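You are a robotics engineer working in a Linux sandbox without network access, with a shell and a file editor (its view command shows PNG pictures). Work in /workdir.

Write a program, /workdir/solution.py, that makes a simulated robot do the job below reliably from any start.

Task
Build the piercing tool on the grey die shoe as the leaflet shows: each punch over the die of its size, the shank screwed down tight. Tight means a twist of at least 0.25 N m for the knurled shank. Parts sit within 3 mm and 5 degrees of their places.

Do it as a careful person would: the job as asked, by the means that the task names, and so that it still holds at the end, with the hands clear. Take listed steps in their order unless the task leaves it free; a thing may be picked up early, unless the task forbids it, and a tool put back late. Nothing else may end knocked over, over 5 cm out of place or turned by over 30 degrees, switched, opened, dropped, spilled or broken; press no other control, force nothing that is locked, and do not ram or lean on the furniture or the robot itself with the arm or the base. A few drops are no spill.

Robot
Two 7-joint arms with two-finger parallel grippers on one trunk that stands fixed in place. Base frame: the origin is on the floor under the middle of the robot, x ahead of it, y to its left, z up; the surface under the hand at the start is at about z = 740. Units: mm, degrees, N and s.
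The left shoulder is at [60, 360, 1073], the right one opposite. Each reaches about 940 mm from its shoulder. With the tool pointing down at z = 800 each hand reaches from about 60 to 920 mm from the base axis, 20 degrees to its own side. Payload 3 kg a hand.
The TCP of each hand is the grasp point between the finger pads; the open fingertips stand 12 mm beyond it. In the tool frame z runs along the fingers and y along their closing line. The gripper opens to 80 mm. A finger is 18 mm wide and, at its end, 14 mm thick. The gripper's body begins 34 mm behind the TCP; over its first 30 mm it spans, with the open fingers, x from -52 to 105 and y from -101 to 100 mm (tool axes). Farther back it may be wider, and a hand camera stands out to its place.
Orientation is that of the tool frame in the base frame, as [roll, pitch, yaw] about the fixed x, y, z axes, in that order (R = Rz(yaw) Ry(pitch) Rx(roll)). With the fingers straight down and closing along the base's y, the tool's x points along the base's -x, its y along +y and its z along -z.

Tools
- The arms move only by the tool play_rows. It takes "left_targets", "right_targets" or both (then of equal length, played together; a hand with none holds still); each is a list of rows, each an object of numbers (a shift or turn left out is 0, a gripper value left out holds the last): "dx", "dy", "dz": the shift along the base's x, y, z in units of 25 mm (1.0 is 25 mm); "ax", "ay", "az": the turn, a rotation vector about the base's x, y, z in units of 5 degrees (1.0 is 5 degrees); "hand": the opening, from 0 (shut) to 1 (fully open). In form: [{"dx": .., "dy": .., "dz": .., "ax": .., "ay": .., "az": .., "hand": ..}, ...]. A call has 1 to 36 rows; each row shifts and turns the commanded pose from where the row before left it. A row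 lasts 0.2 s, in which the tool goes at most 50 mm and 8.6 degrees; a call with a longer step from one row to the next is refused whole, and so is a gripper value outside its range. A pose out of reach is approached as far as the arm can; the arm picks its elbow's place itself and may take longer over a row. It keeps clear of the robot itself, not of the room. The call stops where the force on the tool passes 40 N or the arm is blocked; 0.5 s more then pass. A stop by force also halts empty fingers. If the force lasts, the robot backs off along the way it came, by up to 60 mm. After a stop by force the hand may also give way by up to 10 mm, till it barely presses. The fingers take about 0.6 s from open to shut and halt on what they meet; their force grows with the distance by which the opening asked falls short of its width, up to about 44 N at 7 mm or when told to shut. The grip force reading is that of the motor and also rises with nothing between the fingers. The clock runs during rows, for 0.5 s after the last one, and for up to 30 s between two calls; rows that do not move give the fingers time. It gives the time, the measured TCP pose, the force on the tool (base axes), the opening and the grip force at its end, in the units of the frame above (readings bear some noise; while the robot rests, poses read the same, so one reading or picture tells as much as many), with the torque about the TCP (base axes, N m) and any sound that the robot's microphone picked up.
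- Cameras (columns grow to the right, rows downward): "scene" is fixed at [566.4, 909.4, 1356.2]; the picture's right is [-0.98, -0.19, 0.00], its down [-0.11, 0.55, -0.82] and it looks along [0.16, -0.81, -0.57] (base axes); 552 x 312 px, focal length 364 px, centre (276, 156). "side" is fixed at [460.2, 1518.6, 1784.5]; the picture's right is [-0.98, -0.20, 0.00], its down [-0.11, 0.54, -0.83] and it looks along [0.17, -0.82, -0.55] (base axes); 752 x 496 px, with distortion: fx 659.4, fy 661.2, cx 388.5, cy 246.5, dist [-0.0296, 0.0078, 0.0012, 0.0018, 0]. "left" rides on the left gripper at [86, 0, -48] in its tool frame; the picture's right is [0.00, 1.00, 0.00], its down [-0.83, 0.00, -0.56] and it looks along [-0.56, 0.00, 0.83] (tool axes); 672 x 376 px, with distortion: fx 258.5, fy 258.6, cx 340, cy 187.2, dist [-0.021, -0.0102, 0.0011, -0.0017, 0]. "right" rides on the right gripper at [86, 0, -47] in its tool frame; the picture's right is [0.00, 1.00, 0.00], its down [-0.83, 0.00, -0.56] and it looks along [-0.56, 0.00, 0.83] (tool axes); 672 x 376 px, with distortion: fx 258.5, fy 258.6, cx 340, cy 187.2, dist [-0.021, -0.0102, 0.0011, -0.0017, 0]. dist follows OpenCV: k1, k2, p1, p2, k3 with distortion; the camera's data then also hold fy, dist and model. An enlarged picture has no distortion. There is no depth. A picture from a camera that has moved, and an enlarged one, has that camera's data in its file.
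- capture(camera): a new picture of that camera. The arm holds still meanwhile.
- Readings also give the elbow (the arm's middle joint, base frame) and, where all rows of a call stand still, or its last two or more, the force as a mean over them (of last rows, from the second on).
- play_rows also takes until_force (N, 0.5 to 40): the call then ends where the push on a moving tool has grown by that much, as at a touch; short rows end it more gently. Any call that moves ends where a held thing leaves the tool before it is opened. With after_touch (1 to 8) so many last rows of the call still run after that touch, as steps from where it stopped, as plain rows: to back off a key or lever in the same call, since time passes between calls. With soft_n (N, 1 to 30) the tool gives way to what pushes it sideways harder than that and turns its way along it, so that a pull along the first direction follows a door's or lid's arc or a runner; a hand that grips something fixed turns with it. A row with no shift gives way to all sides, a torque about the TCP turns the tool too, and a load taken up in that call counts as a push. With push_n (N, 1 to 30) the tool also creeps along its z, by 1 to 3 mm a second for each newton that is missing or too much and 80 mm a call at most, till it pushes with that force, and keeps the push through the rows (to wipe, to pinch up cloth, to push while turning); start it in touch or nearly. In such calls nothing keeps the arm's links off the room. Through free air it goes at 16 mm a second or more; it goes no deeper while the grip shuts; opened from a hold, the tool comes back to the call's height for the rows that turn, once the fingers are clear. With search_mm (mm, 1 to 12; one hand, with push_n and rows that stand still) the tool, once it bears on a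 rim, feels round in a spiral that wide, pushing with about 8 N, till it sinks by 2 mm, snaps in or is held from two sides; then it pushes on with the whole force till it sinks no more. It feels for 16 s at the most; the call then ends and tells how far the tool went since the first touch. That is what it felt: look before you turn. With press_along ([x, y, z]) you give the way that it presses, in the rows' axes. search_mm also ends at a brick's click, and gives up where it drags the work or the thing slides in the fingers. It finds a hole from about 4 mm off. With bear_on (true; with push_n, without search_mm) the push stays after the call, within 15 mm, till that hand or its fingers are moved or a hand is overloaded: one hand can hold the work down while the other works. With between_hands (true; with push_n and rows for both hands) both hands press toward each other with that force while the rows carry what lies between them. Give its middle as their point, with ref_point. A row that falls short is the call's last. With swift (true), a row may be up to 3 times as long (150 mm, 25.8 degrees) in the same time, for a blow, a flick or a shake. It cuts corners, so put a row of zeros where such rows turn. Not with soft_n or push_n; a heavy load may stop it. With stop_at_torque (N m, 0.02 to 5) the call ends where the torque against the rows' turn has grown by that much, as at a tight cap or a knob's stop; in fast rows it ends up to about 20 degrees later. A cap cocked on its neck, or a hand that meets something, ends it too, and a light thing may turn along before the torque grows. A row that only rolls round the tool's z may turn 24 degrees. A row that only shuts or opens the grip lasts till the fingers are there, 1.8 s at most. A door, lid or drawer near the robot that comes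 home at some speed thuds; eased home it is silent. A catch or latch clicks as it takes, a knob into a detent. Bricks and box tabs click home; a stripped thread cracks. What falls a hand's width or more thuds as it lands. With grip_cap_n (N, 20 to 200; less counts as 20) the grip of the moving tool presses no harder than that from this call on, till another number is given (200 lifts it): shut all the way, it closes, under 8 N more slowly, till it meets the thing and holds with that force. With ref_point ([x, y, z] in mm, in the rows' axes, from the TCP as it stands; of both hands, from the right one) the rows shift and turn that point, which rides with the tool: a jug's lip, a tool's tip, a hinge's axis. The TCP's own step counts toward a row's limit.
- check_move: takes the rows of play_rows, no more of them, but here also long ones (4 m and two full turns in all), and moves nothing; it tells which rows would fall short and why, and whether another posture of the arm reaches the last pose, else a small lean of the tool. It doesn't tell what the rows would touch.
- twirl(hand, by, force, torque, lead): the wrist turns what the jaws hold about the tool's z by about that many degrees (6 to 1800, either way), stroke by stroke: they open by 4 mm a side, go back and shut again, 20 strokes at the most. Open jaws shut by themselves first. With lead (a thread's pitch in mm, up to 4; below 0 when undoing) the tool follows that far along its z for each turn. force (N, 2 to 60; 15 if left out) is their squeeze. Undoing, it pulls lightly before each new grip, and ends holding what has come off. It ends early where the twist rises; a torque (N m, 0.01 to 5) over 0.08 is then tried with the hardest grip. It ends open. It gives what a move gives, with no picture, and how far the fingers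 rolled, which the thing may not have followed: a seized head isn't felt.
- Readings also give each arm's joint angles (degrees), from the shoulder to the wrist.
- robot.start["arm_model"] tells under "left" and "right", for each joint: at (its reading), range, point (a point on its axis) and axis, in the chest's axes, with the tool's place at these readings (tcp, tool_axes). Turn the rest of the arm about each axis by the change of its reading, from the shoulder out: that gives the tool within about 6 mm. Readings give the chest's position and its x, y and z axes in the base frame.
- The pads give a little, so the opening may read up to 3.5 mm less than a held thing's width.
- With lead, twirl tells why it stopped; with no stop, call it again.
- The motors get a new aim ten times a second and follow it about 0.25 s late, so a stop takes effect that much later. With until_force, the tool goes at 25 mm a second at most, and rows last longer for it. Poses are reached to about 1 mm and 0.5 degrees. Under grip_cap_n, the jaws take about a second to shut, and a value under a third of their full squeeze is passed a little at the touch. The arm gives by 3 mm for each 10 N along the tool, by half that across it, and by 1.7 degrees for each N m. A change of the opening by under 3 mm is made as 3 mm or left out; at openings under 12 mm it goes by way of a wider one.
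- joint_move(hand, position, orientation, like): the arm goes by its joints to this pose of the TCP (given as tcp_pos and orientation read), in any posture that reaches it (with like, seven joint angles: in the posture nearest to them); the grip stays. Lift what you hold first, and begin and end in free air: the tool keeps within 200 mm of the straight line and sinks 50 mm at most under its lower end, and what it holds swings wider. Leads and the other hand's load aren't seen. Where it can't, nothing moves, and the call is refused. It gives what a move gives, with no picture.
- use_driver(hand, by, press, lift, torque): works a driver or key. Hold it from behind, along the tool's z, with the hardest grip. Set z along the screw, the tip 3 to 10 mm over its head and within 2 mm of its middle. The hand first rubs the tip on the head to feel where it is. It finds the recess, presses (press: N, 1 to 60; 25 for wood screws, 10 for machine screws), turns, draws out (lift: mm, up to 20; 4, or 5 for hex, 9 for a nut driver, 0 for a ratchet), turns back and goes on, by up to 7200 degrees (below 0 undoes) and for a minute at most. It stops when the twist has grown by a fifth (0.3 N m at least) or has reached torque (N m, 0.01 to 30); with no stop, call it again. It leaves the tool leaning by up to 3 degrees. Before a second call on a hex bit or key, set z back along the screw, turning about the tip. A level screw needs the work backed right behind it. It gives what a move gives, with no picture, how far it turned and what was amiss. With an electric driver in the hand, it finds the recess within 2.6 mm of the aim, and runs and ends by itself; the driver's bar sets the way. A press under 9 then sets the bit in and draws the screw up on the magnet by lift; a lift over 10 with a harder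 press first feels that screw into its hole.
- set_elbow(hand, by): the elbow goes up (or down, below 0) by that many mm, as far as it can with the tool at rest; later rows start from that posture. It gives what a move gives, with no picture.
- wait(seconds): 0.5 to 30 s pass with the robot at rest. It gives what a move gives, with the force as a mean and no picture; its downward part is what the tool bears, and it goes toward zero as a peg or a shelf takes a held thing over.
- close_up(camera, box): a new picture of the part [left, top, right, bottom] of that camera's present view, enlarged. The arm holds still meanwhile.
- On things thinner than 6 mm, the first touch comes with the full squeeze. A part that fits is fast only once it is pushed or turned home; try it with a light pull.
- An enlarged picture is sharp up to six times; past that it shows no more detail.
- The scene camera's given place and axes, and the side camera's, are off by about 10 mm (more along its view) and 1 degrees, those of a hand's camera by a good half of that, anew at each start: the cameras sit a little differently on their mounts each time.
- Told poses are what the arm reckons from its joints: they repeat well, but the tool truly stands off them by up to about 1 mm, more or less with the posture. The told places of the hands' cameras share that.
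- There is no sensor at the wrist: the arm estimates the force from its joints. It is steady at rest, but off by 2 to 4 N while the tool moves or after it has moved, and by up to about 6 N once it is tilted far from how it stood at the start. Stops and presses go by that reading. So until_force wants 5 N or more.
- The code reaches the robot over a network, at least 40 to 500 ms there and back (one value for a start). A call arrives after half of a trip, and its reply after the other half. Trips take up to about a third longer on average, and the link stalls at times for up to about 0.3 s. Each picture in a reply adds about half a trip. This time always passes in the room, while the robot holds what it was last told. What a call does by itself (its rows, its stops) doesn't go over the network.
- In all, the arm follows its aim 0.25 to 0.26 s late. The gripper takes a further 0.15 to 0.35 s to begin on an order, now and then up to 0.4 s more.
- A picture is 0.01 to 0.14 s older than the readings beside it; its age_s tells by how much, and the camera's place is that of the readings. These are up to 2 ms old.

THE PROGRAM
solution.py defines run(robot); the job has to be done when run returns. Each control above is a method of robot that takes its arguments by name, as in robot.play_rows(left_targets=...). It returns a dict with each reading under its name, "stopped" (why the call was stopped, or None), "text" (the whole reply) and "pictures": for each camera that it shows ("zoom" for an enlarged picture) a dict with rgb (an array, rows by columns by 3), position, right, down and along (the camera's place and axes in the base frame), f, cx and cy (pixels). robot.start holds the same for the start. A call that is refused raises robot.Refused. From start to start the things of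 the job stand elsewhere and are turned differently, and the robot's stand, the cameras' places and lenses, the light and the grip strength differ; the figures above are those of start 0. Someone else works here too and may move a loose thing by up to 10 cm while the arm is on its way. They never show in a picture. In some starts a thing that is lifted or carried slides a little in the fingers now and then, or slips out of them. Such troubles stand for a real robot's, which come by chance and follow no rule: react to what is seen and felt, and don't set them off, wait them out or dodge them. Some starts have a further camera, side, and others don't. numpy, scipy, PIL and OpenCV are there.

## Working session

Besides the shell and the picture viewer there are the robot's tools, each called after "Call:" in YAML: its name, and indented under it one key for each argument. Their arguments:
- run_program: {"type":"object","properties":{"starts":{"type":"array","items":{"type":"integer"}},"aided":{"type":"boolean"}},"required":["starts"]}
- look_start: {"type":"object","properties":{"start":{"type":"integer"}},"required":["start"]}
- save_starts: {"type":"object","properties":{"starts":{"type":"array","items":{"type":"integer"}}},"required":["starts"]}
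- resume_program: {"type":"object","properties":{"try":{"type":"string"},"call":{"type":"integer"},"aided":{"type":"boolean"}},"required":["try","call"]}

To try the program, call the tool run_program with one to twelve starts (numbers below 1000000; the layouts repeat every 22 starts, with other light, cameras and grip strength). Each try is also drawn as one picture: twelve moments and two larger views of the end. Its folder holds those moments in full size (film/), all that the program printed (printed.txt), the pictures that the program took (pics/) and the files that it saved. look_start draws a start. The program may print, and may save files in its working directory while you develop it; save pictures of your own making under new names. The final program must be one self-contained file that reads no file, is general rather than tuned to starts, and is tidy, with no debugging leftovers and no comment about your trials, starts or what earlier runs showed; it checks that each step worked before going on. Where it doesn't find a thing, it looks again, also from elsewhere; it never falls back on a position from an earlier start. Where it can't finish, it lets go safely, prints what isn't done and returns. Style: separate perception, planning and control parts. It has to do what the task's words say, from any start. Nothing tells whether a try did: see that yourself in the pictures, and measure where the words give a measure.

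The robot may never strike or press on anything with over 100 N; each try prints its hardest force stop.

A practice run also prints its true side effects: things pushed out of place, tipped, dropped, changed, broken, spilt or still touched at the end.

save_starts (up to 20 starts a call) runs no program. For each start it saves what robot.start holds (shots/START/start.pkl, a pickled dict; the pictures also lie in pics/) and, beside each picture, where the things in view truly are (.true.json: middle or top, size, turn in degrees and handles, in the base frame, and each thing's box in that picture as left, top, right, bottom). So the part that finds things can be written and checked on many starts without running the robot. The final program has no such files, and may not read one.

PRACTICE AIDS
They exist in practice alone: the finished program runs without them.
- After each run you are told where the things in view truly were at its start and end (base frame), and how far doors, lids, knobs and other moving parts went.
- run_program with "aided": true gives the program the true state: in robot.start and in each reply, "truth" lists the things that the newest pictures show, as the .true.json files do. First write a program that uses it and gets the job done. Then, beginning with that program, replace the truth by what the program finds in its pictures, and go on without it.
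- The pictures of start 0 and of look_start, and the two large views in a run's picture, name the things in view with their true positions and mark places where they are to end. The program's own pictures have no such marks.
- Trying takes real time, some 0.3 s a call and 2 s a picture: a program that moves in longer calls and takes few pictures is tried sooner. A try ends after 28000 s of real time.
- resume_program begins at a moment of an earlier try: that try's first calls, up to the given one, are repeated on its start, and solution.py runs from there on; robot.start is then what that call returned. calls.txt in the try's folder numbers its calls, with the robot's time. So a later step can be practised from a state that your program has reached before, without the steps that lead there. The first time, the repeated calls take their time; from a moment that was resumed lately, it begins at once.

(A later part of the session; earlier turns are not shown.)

View /workdir/v/a.png

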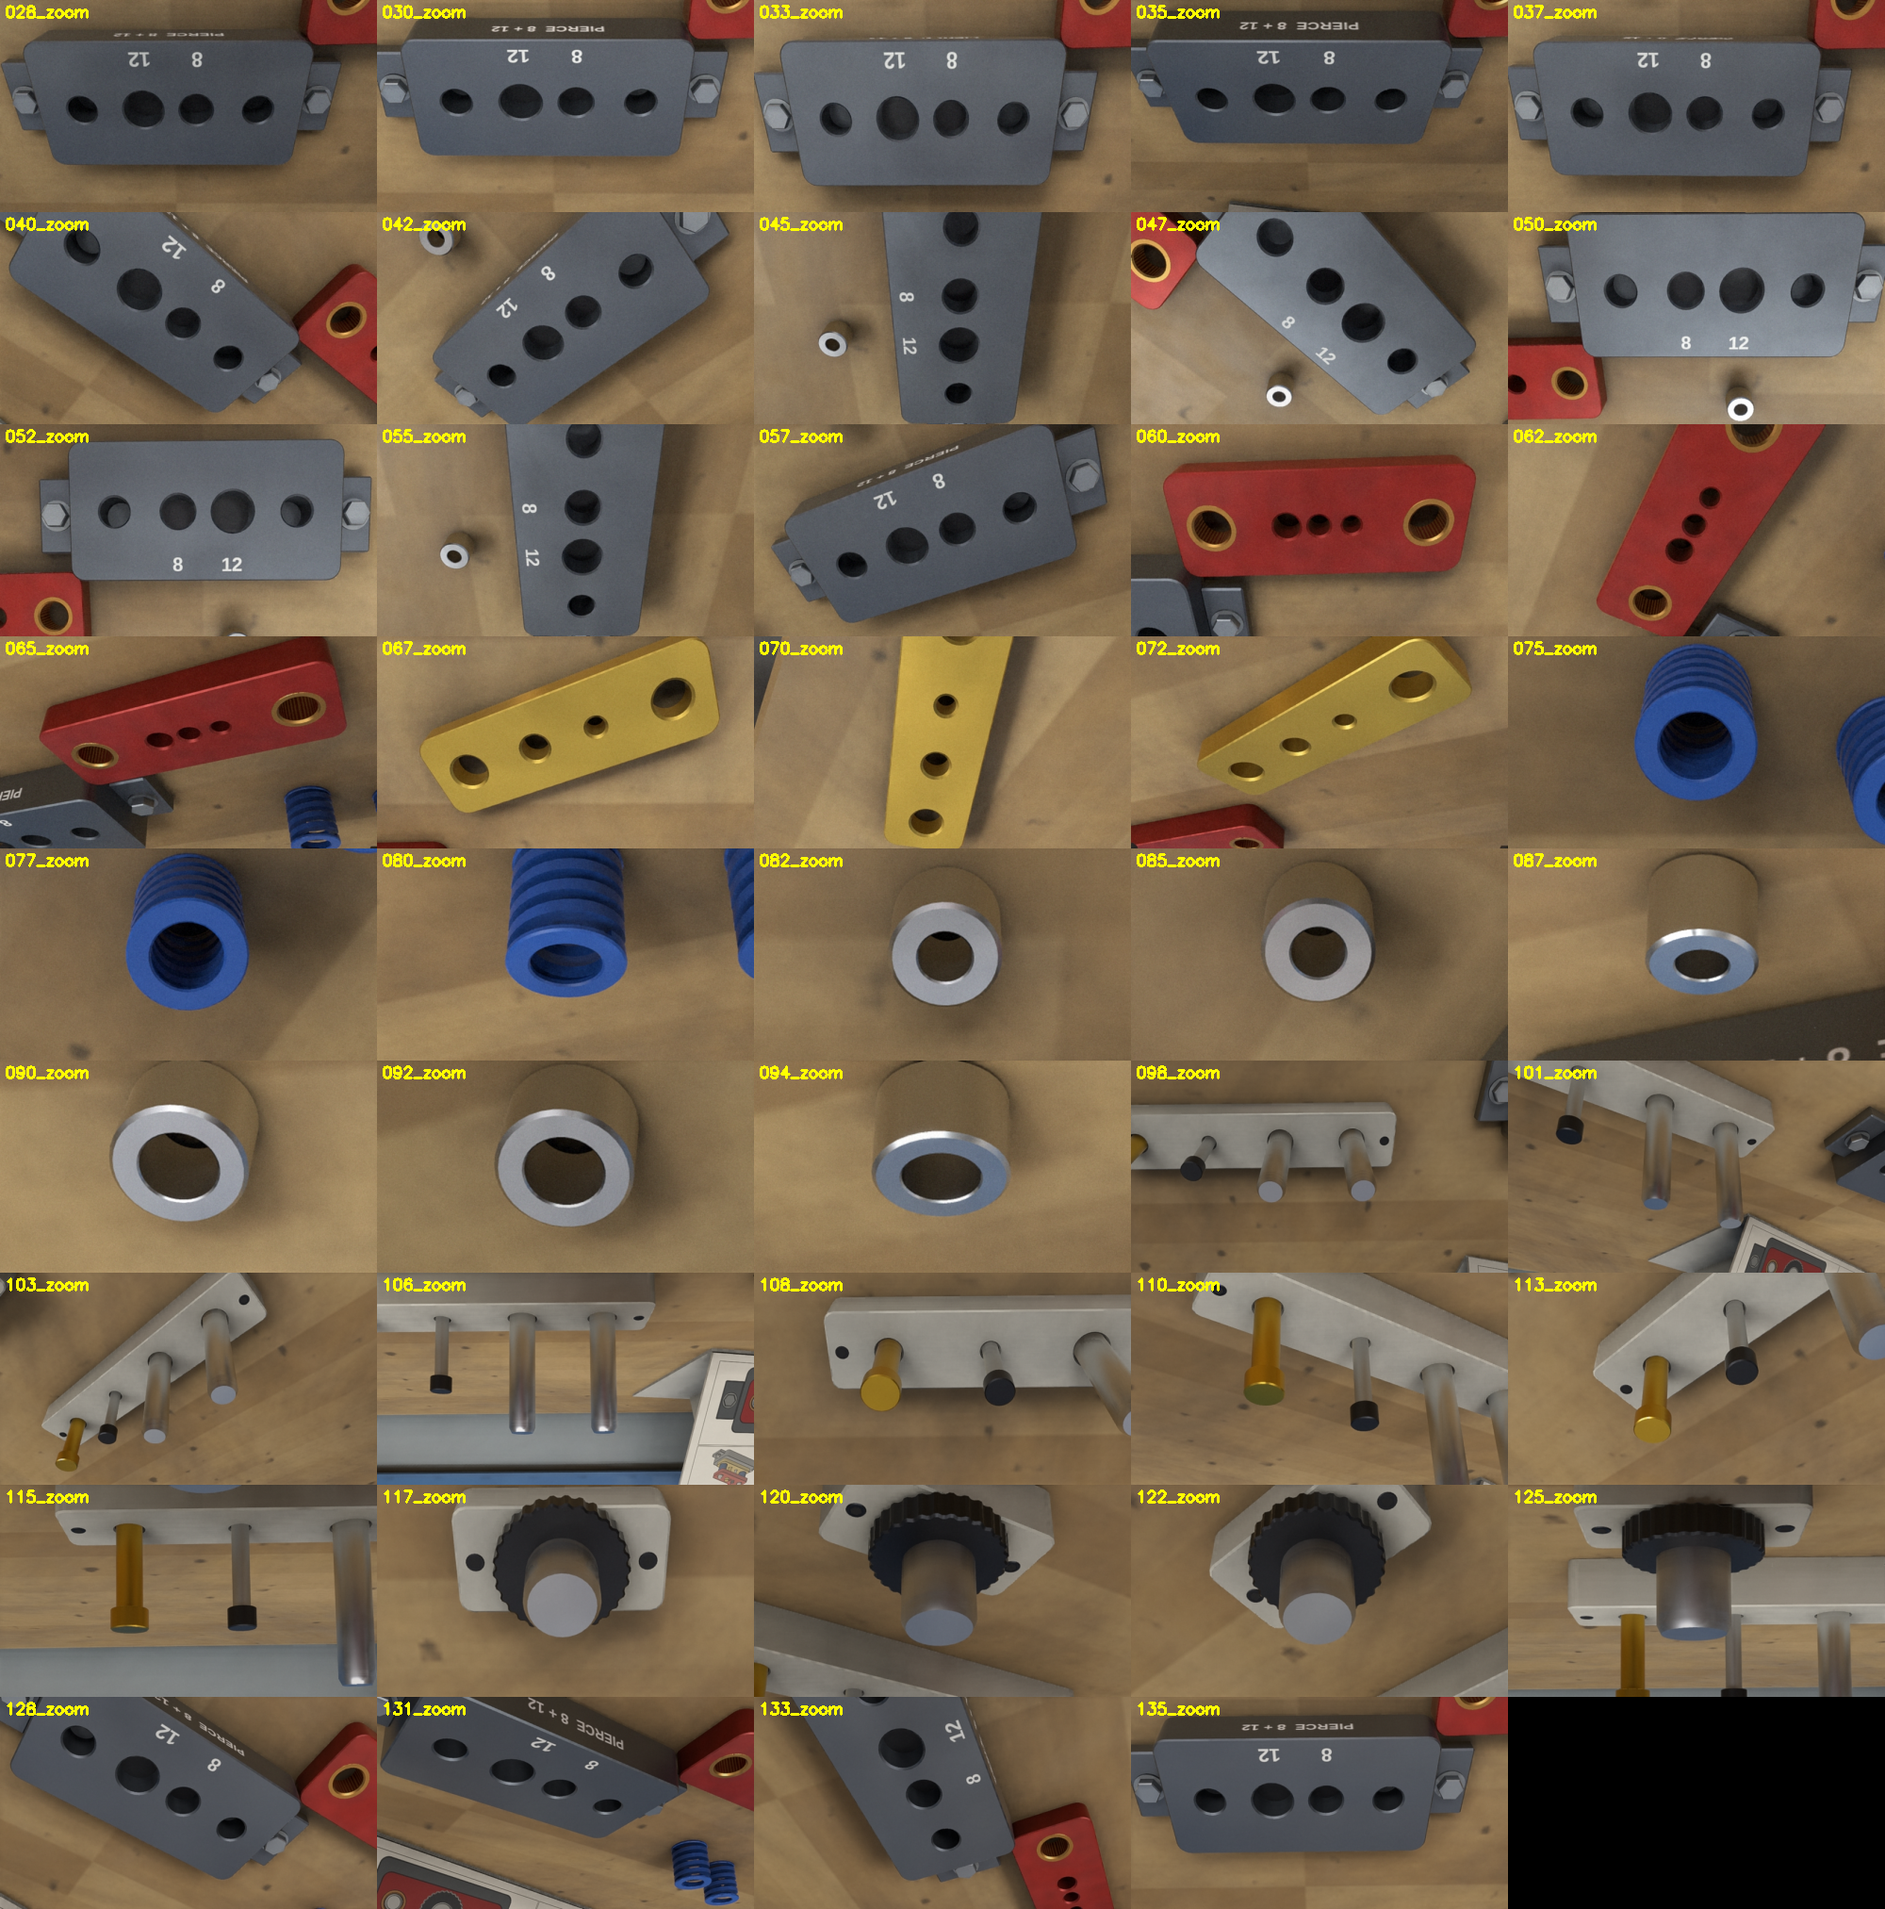

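```bash
cd /workdir; cp runs/005_start0/geo.pkl dev/geo0.pkl; cat > dev/ba0.py <<'EOF'
import pickle,cv2,numpy as np
from scipy.optimize import least_squares
from scipy.spatial.transform import Rotation as Rot
D=pickle.load(open('dev/geo0.pkl','rb'))
def cam(p,d):
    R=np.stack([p['right'],p['down'],p['along']],1); u,_,vt=np.linalg.svd(R); R=u@vt
    return p['position']+R@d[:3], R@Rot.from_rotvec(np.radians(d[3:])).as_matrix()
def pr(p,d,P):
    o,R=cam(p,d); q=(P-o)@R
    return q[...,:2]/q[...,2:]*p['f']+[p['cx'],p['cy']]
def edges(img,uv,n,K):
    t=np.arange(-K,K+.1,.5); pts=uv[:,None]+n[:,None]*t[None,:,None]
    c=cv2.remap(img,pts[...,0].astype('f4'),pts[...,1].astype('f4'),cv2.INTER_LINEAR,borderMode=cv2.BORDER_REPLICATE)
    g=np.linalg.norm(np.gradient(c,axis=1),axis=2); j=g[:,1:-1].argmax(1)+1; i=np.arange(len(j))
    a,b,c_=g[i,j-1],g[i,j],g[i,j+1]
    return uv+n*(t[j]+.25*np.clip((a-c_)/(a-2*b+c_-1e-9),-2,2))[:,None]
def shoe(x):
    cx,cy,z,yaw,L,W,rc=x[:7]; hs=x[7:15].reshape(4,2)
    P=[];T=[]
    a=np.linspace(0,2*np.pi,40,endpoint=False)
    for y,r in hs:
        P.append(np.c_[r*np.cos(a),y+r*np.sin(a),0*a]);T.append(np.c_[-np.sin(a),np.cos(a),0*a])
    s=np.linspace(-1,1,30)
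    for g in(-1,1):
        P.append(np.c_[0*s+g*W/2,s*(L/2-12),0*s]);T.append(np.c_[0*s,0*s+1,0*s])
        P.append(np.c_[s*(W/2-12),0*s+g*L/2,0*s]);T.append(np.c_[0*s+1,0*s,0*s])
    R=Rot.from_euler('z',yaw,degrees=True)
    return R.apply(np.vstack(P))+[cx,cy,z],R.apply(np.vstack(T))
if __name__=='__main__':
  for side in('left','right'):
    V=[d for d in D if d['name']=='shoe' and d['side']==side]
    x=np.r_[np.zeros(6),780,140,778,0,150,76,8,-48,9,-15,12,15,10,48,9]
    if side=='right': x[6:]=xs
    for K in(30,20,12,8,5,3,3):
        obs=[]
        for v in V:
            p=v['pic']; img=cv2.GaussianBlur(np.log(p['rgb'].astype('f4')+20),(0,0),1)
            P,T=shoe(x[6:]); uv=pr(p,x[:6],P); t=pr(p,x[:6],P+.1*T)-uv; t/=np.linalg.norm(t,axis=1)[:,None]; n=np.c_[t[:,1],-t[:,0]]
            ok=(uv>3).all(1)&(uv<[669,375]).all(1)
            obs.append((edges(img,uv,n,K),n,ok))
        def res(x):
            P,_=shoe(x[6:]); r=[((pr(v['pic'],x[:6],P)-e)*n).sum(1)[ok] for v,(e,n,ok) in zip(V,obs)]
            return np.concatenate(r+[(x[6:]-xs)*100] if side=='right' else r)
        x=least_squares(res,x,loss='cauchy',f_scale=max(.7,K/5)).x
    print(side,x.round(2),np.median(abs(res(x))))
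    if side=='left': xs=x[6:].copy()
    np.save(f'dev/d_{side}.npy',x[:6])
    for v,(e,n,ok) in zip(V,obs):
        f=lambda s:((pr(v['pic'],x[:6],shoe(x[6:])[0]+s)-e)*n).sum(1)[ok]
        s=least_squares(f,np.zeros(3),loss='cauchy',f_scale=.7).x; print('  ',s.round(2),np.median(abs(f(s))).round(2))
EOF
python3 dev/ba0.py
```

```text
left [ 2.57000000e+00  1.89000000e+00 -1.91000000e+00 -3.20000000e-01
 -7.30000000e-01 -1.50000000e-01  7.89740000e+02  1.37800000e+02
  7.64910000e+02  1.00000000e-01  1.65520000e+02  7.56300000e+01
 -3.25529441e+13 -5.77500000e+01  8.15000000e+00 -2.26500000e+01
  1.14000000e+01  1.42000000e+01  1.29900000e+01  5.95600000e+01
  9.71000000e+00] 0.93541358550693
   [ 0.03 -0.15  0.01] 0.6
   [-0.26  0.08  0.34] 0.72
   [-0.37  0.12  0.57] 1.12
   [0.07 0.11 0.  ] 0.83
   [-0.24  0.26  0.46] 0.68
   [-0.28 -0.01  0.4 ] 1.26
   [-0.05  0.08  0.57] 0.5
   [ 0.23 -0.52 -0.74] 0.6
   [-0.12 -0.32 -0.79] 0.75
   [ 0.26  0.04 -0.49] 1.01
   [-0.02  0.16 -0.33] 0.96
   [ 0.27 -0.79 -1.18] 0.57
   [-0.21  0.02  0.46] 0.6
right [-3.39000000e+00  9.30000000e-01  4.00000000e-01  1.70000000e-01
  6.80000000e-01  1.00000000e-02  7.89740000e+02  1.37800000e+02
  7.64910000e+02  1.00000000e-01  1.65520000e+02  7.56300000e+01
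 -3.25529441e+13 -5.77500000e+01  8.15000000e+00 -2.26600000e+01
  1.14000000e+01  1.42000000e+01  1.29900000e+01  5.95600000e+01
  9.71000000e+00] 1.7414954089390728
   [ 0.2   0.28 -0.49] 1.63
   [ 0.54  0.81 -0.77] 1.51
   [-0.22 -1.24  1.22] 1.49
   [-0.46 -0.17  0.64] 1.54
```

```bash
cd /workdir; cat > dev/ba1.py <<'EOF'
import sys; sys.path.insert(0,'dev')
from ba0 import *
np.set_printoptions(suppress=True,linewidth=200)
V=[d for d in D if d['name']=='shoe' and d['side']=='left']
obs=[]
for v in V:
    p=v['pic']; g=cv2.GaussianBlur(p['rgb'].astype('f4').mean(2),(0,0),1.5)
    best=[]
    for th in range(25,110,4):
        cs,_=cv2.findContours((g<th).astype('u1'),cv2.RETR_LIST,cv2.CHAIN_APPROX_NONE)
        E=[]
        for c in cs:
            A=cv2.contourArea(c)
            if A>1000 and A<9000:
                e=cv2.fitEllipse(c)
                if abs(np.pi/4*e[1][0]*e[1][1]/A-1)<.015: E.append(e)
        if len(E)>=len(best) and len(E)<=4: best=E
    if len(best)==4:
        c=np.array([e[0] for e in best]); ax=np.diff(pr(p,np.zeros(6),np.array([[780,100,778],[780,180,778.]])),axis=0)[0]
        obs.append((p,c[np.argsort(c@ax)]))
print(len(obs))
f=lambda x:np.concatenate([(pr(p,x[:6],x[6:].reshape(4,3))-c).ravel() for p,c in obs])
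x=least_squares(f,np.r_[np.zeros(6),[780,92,778,780,125,778,780,155,778,780,188,778]],loss='cauchy').x
print(x[:6].round(2),x[6:].reshape(4,3).round(2),f(x).std())
EOF
python3 dev/ba1.py
```

```text
12
[11.01 -7.97 -2.29 -0.32 -0.72 -0.01] [[781.17  88.1  759.36]
 [781.   123.28 759.39]
 [781.14 153.32 759.42]
 [780.75 188.11 760.51]] 56.08965965636021
```

```bash
cd /workdir; cat >> dev/ba1.py <<'EOF'
for (p,c),r in zip(obs,f(x).reshape(-1,8)): print(r.round(1),c.round().ravel())
EOF
python3 dev/ba1.py
```

```text
12
[11.01 -7.97 -2.29 -0.32 -0.72 -0.01] [[781.17  88.1  759.36]
 [781.   123.28 759.39]
 [781.14 153.32 759.42]
 [780.75 188.11 760.51]] 56.08965965636021
[-0.4 -0.4  0.2 -0.3  0.3 -0.   0.1 -0.5] [146. 195. 255. 194. 349. 194. 459. 194.]
[-0.3 -0.3  0.2 -0.5  0.1 -0.2 -0.2  0.3] [141. 180. 255. 180. 354. 180. 469. 181.]
[ 0.3  0.3 -0.  -0.1 -0.   0.1 -0.7 -0.8] [145. 212. 256. 212. 351. 211. 462. 211.]
[-4.5  0.2 -2.4  0.3 -1.1  0.   1.1  1.2] [143. 175. 255. 175. 350. 176. 462. 176.]
[ 1.3  0.9  0.9  0.9  0.4  0.4 -0.9  0.4] [141. 201. 253. 201. 350. 202. 463. 202.]
[  15.8   25.8   13.5   23.5 -279.6   27.7 -200.8   85.7] [146.  61. 248. 138. 617. 191. 617. 192.]
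[-23.2  -9.4 -24.2 -10.9 -24.9 -11.9 -28.  -10.4] [221. 291. 295. 233. 367. 178. 462. 102.]
[-48.    0.  -52.9   0.3 -57.3   0.2 -65.8  -0.6] [363. 322. 365. 236. 367. 149. 369.  27.]
[-64.5  21.    0.6  90.1  21.2 114.1 153.6  -6.5] [484. 265. 346. 131. 256.  45.  31.  86.]
[ -63.3   56.4  -58.    57.4  -53.3   56.7   42.4 -105. ] [534. 139. 417. 139. 317. 140. 111. 304.]
[ -60.2   62.5   41.6   62.5  169.3 -124.8   60.2 -123.3] [529. 153. 317. 155.  95. 342.  95. 342.]
[-11.4  -7.1 -11.3  -8.1 -11.   -8.3 -11.6  -8.2] [174. 250. 272. 217. 362. 186. 472. 148.]
```

```bash
cd /workdir; cat > dev/ba1.py <<'EOF'
import sys; sys.path.insert(0,'dev')
from ba0 import *
np.set_printoptions(suppress=True,linewidth=200)
V=[d for d in D if d['name']=='shoe' and d['side']=='left']
obs=[]
H=np.array([[780,90,770],[780,125,770],[780,155,770],[780,190,770.]])
for v in V:
    p=v['pic']; g=cv2.GaussianBlur(p['rgb'].astype('f4').mean(2),(0,0),1.5)
    pred=pr(p,np.zeros(6),H); got={}
    for th in range(25,110,3):
        cs,_=cv2.findContours((g<th).astype('u1'),cv2.RETR_LIST,cv2.CHAIN_APPROX_NONE)
        for c in cs:
            A=cv2.contourArea(c)
            if A>1000 and A<9000:
                e=cv2.fitEllipse(c); k=np.linalg.norm(pred-e[0],axis=1)
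                if abs(np.pi/4*e[1][0]*e[1][1]/A-1)<.015 and k.min()<40: got[k.argmin()]=e[0]
    obs.append((p,np.array(list(got)),np.array(list(got.values()))))
f=lambda x:[(pr(p,x[:6],x[6:].reshape(4,3)[k])-c).ravel() for p,k,c in obs]
x=least_squares(lambda x:np.concatenate(f(x)),np.r_[np.zeros(6),H.ravel()],loss='cauchy').x
print(x[:6].round(2),x[6:].reshape(4,3).round(2))
for r in f(x): print(r.round(1))
np.save('dev/d_left.npy',x[:6])
c=x[6:].reshape(4,3).mean(0)
X,Y=np.meshgrid(np.arange(50,-50,-1/8),np.arange(100,-100,-1/8),indexing='ij')
out=[]
for i in(10,1):
    p=V[i]['pic']; uv=pr(p,x[:6],np.dstack([X,Y,0*X])+c).astype('f4')
    im=cv2.remap(p['rgb'][...,::-1].copy(),uv[...,0],uv[...,1],cv2.INTER_CUBIC)
    im[::80,::4]=(0,255,0); im[::4,::80]=(0,255,0); out.append(im)
cv2.imwrite('v/a.png',np.vstack(out))
EOF
python3 dev/ba1.py
```

```text
Traceback (most recent call last):
  File "/workdir/dev/ba1.py", line 19, in <module>
    x=least_squares(lambda x:np.concatenate(f(x)),np.r_[np.zeros(6),H.ravel()],loss='cauchy').x
      ~~~~~~~~~~~~~^^^^^^^^^^^^^^^^^^^^^^^^^^^^^^^^^^^^^^^^^^^^^^^^^^^^^^^^^^^^^^^^^^^^^^^^^^
  File "/workdir/dev/ba1.py", line 19, in <lambda>
    x=least_squares(lambda x:np.concatenate(f(x)),np.r_[np.zeros(6),H.ravel()],loss='cauchy').x
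                                            ~^^^
  File "/workdir/dev/ba1.py", line 18, in <lambda>
    f=lambda x:[(pr(p,x[:6],x[6:].reshape(4,3)[k])-c).ravel() for p,k,c in obs]
                            ~~~~~~~~~~~~~~~~~~^^^
IndexError: arrays used as indices must be of integer (or boolean) type
```

View /workdir/v/a.png

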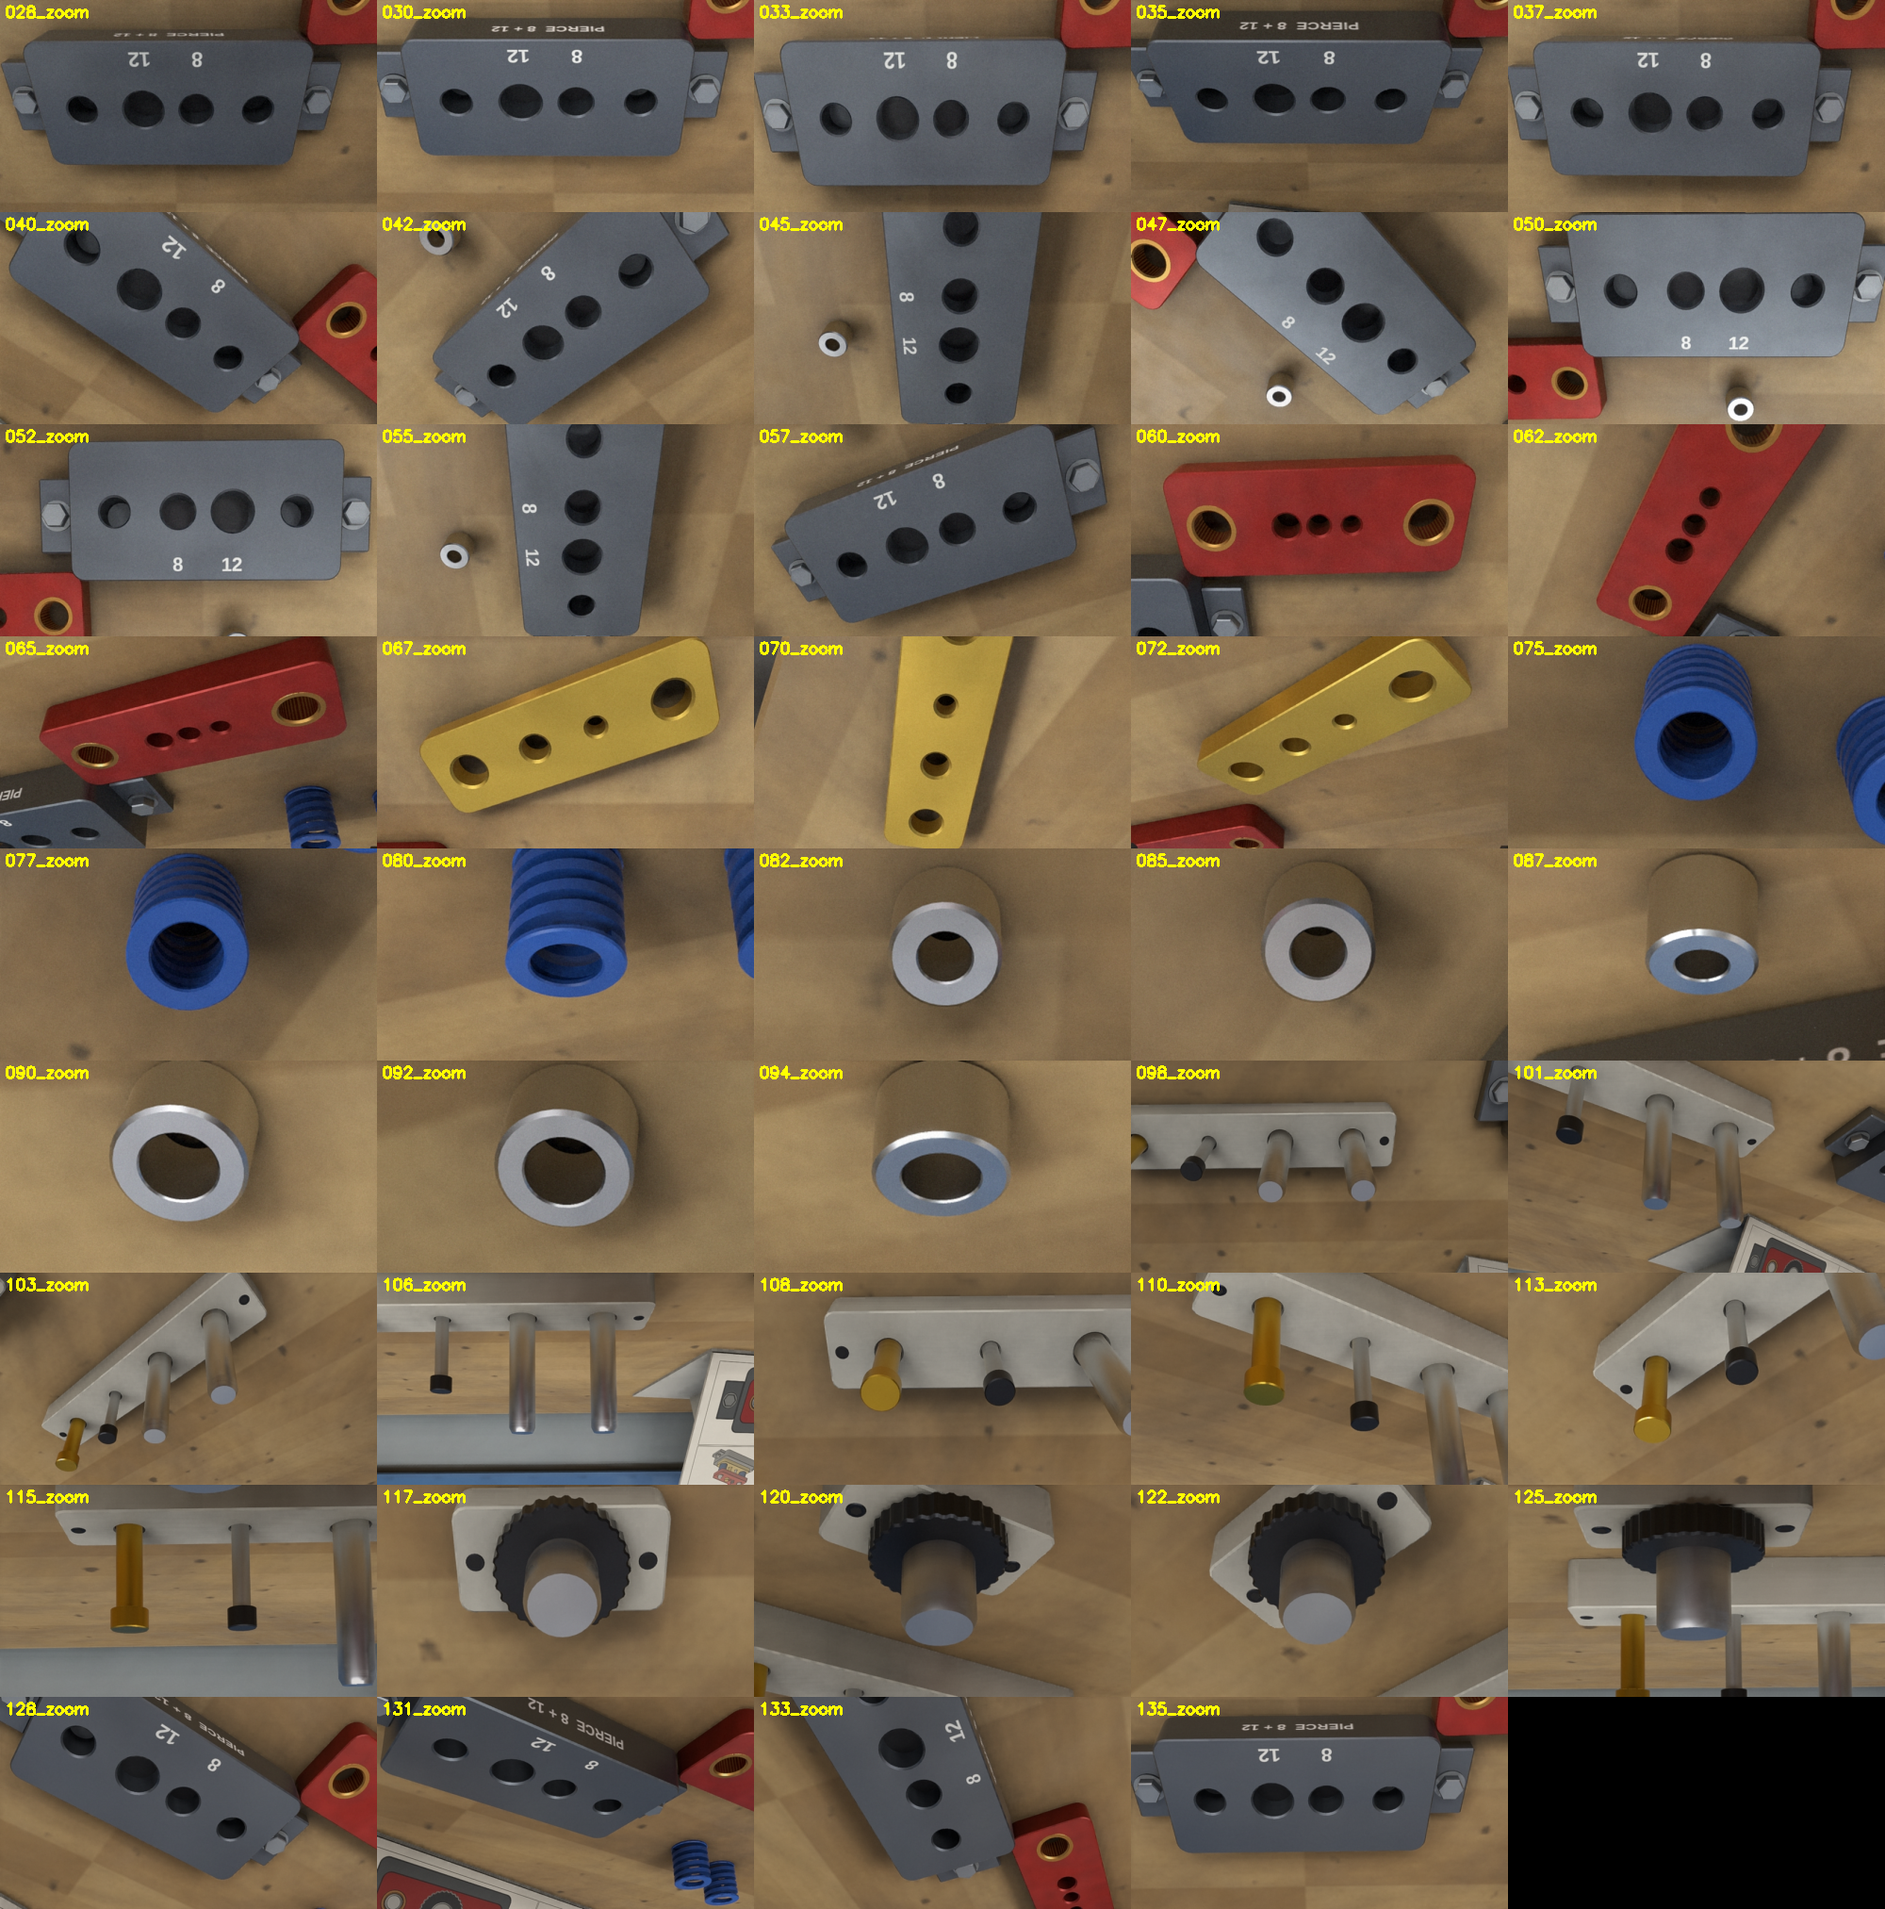

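```bash
cd /workdir; rm v/a.png; sed -i 's/    obs.append((p,np.array(list(got))/    if got: obs.append((p,np.array(list(got))/; s/k.min()<40/k.min()<48/' dev/ba1.py; python3 dev/ba1.py
```

```text
[ 1.89  1.63 -1.65 -0.35 -0.62 -0.03] [[789.65  79.51 764.58]
 [789.62 114.52 764.4 ]
 [789.77 144.6  764.36]
 [789.58 179.63 764.69]]
[ 0.6 -0.2 -0.   0.2  0.6  0.7  0.3  0.3]
[-0.3  0.1 -0.2  0.2 -0.1 -0.1 -0.  -0. ]
[-0.3  0.2 -0.1  0.3 -0.5 -0.4  0.6 -0.1]
[-0.5 -0.1 -0.8  0.3 -0.9 -0.3 -0.8  0.4]
[ 0.1  0.2  0.3 -0.2  0.1  0.6  0.1 -0.1]
[ 0.1  0.1 -0.3 -0.1  0.2 -0.   0.  -0.8]
[ 0.  -0.2 -0.  -0.6  0.1 -0.3 -0.7  1. ]
[ 0.3  0.1 -0.  -0.  -0.2  0.2 -0.4 -0.9]
[-0.3  0.5  0.5  1.3]
[ 0.6 -0.4  0.3 -0.6 -0.2  0.1]
[ 0.5 -0.   0.5 -0.2  0.3 -0.4  0.3  0.1]
```

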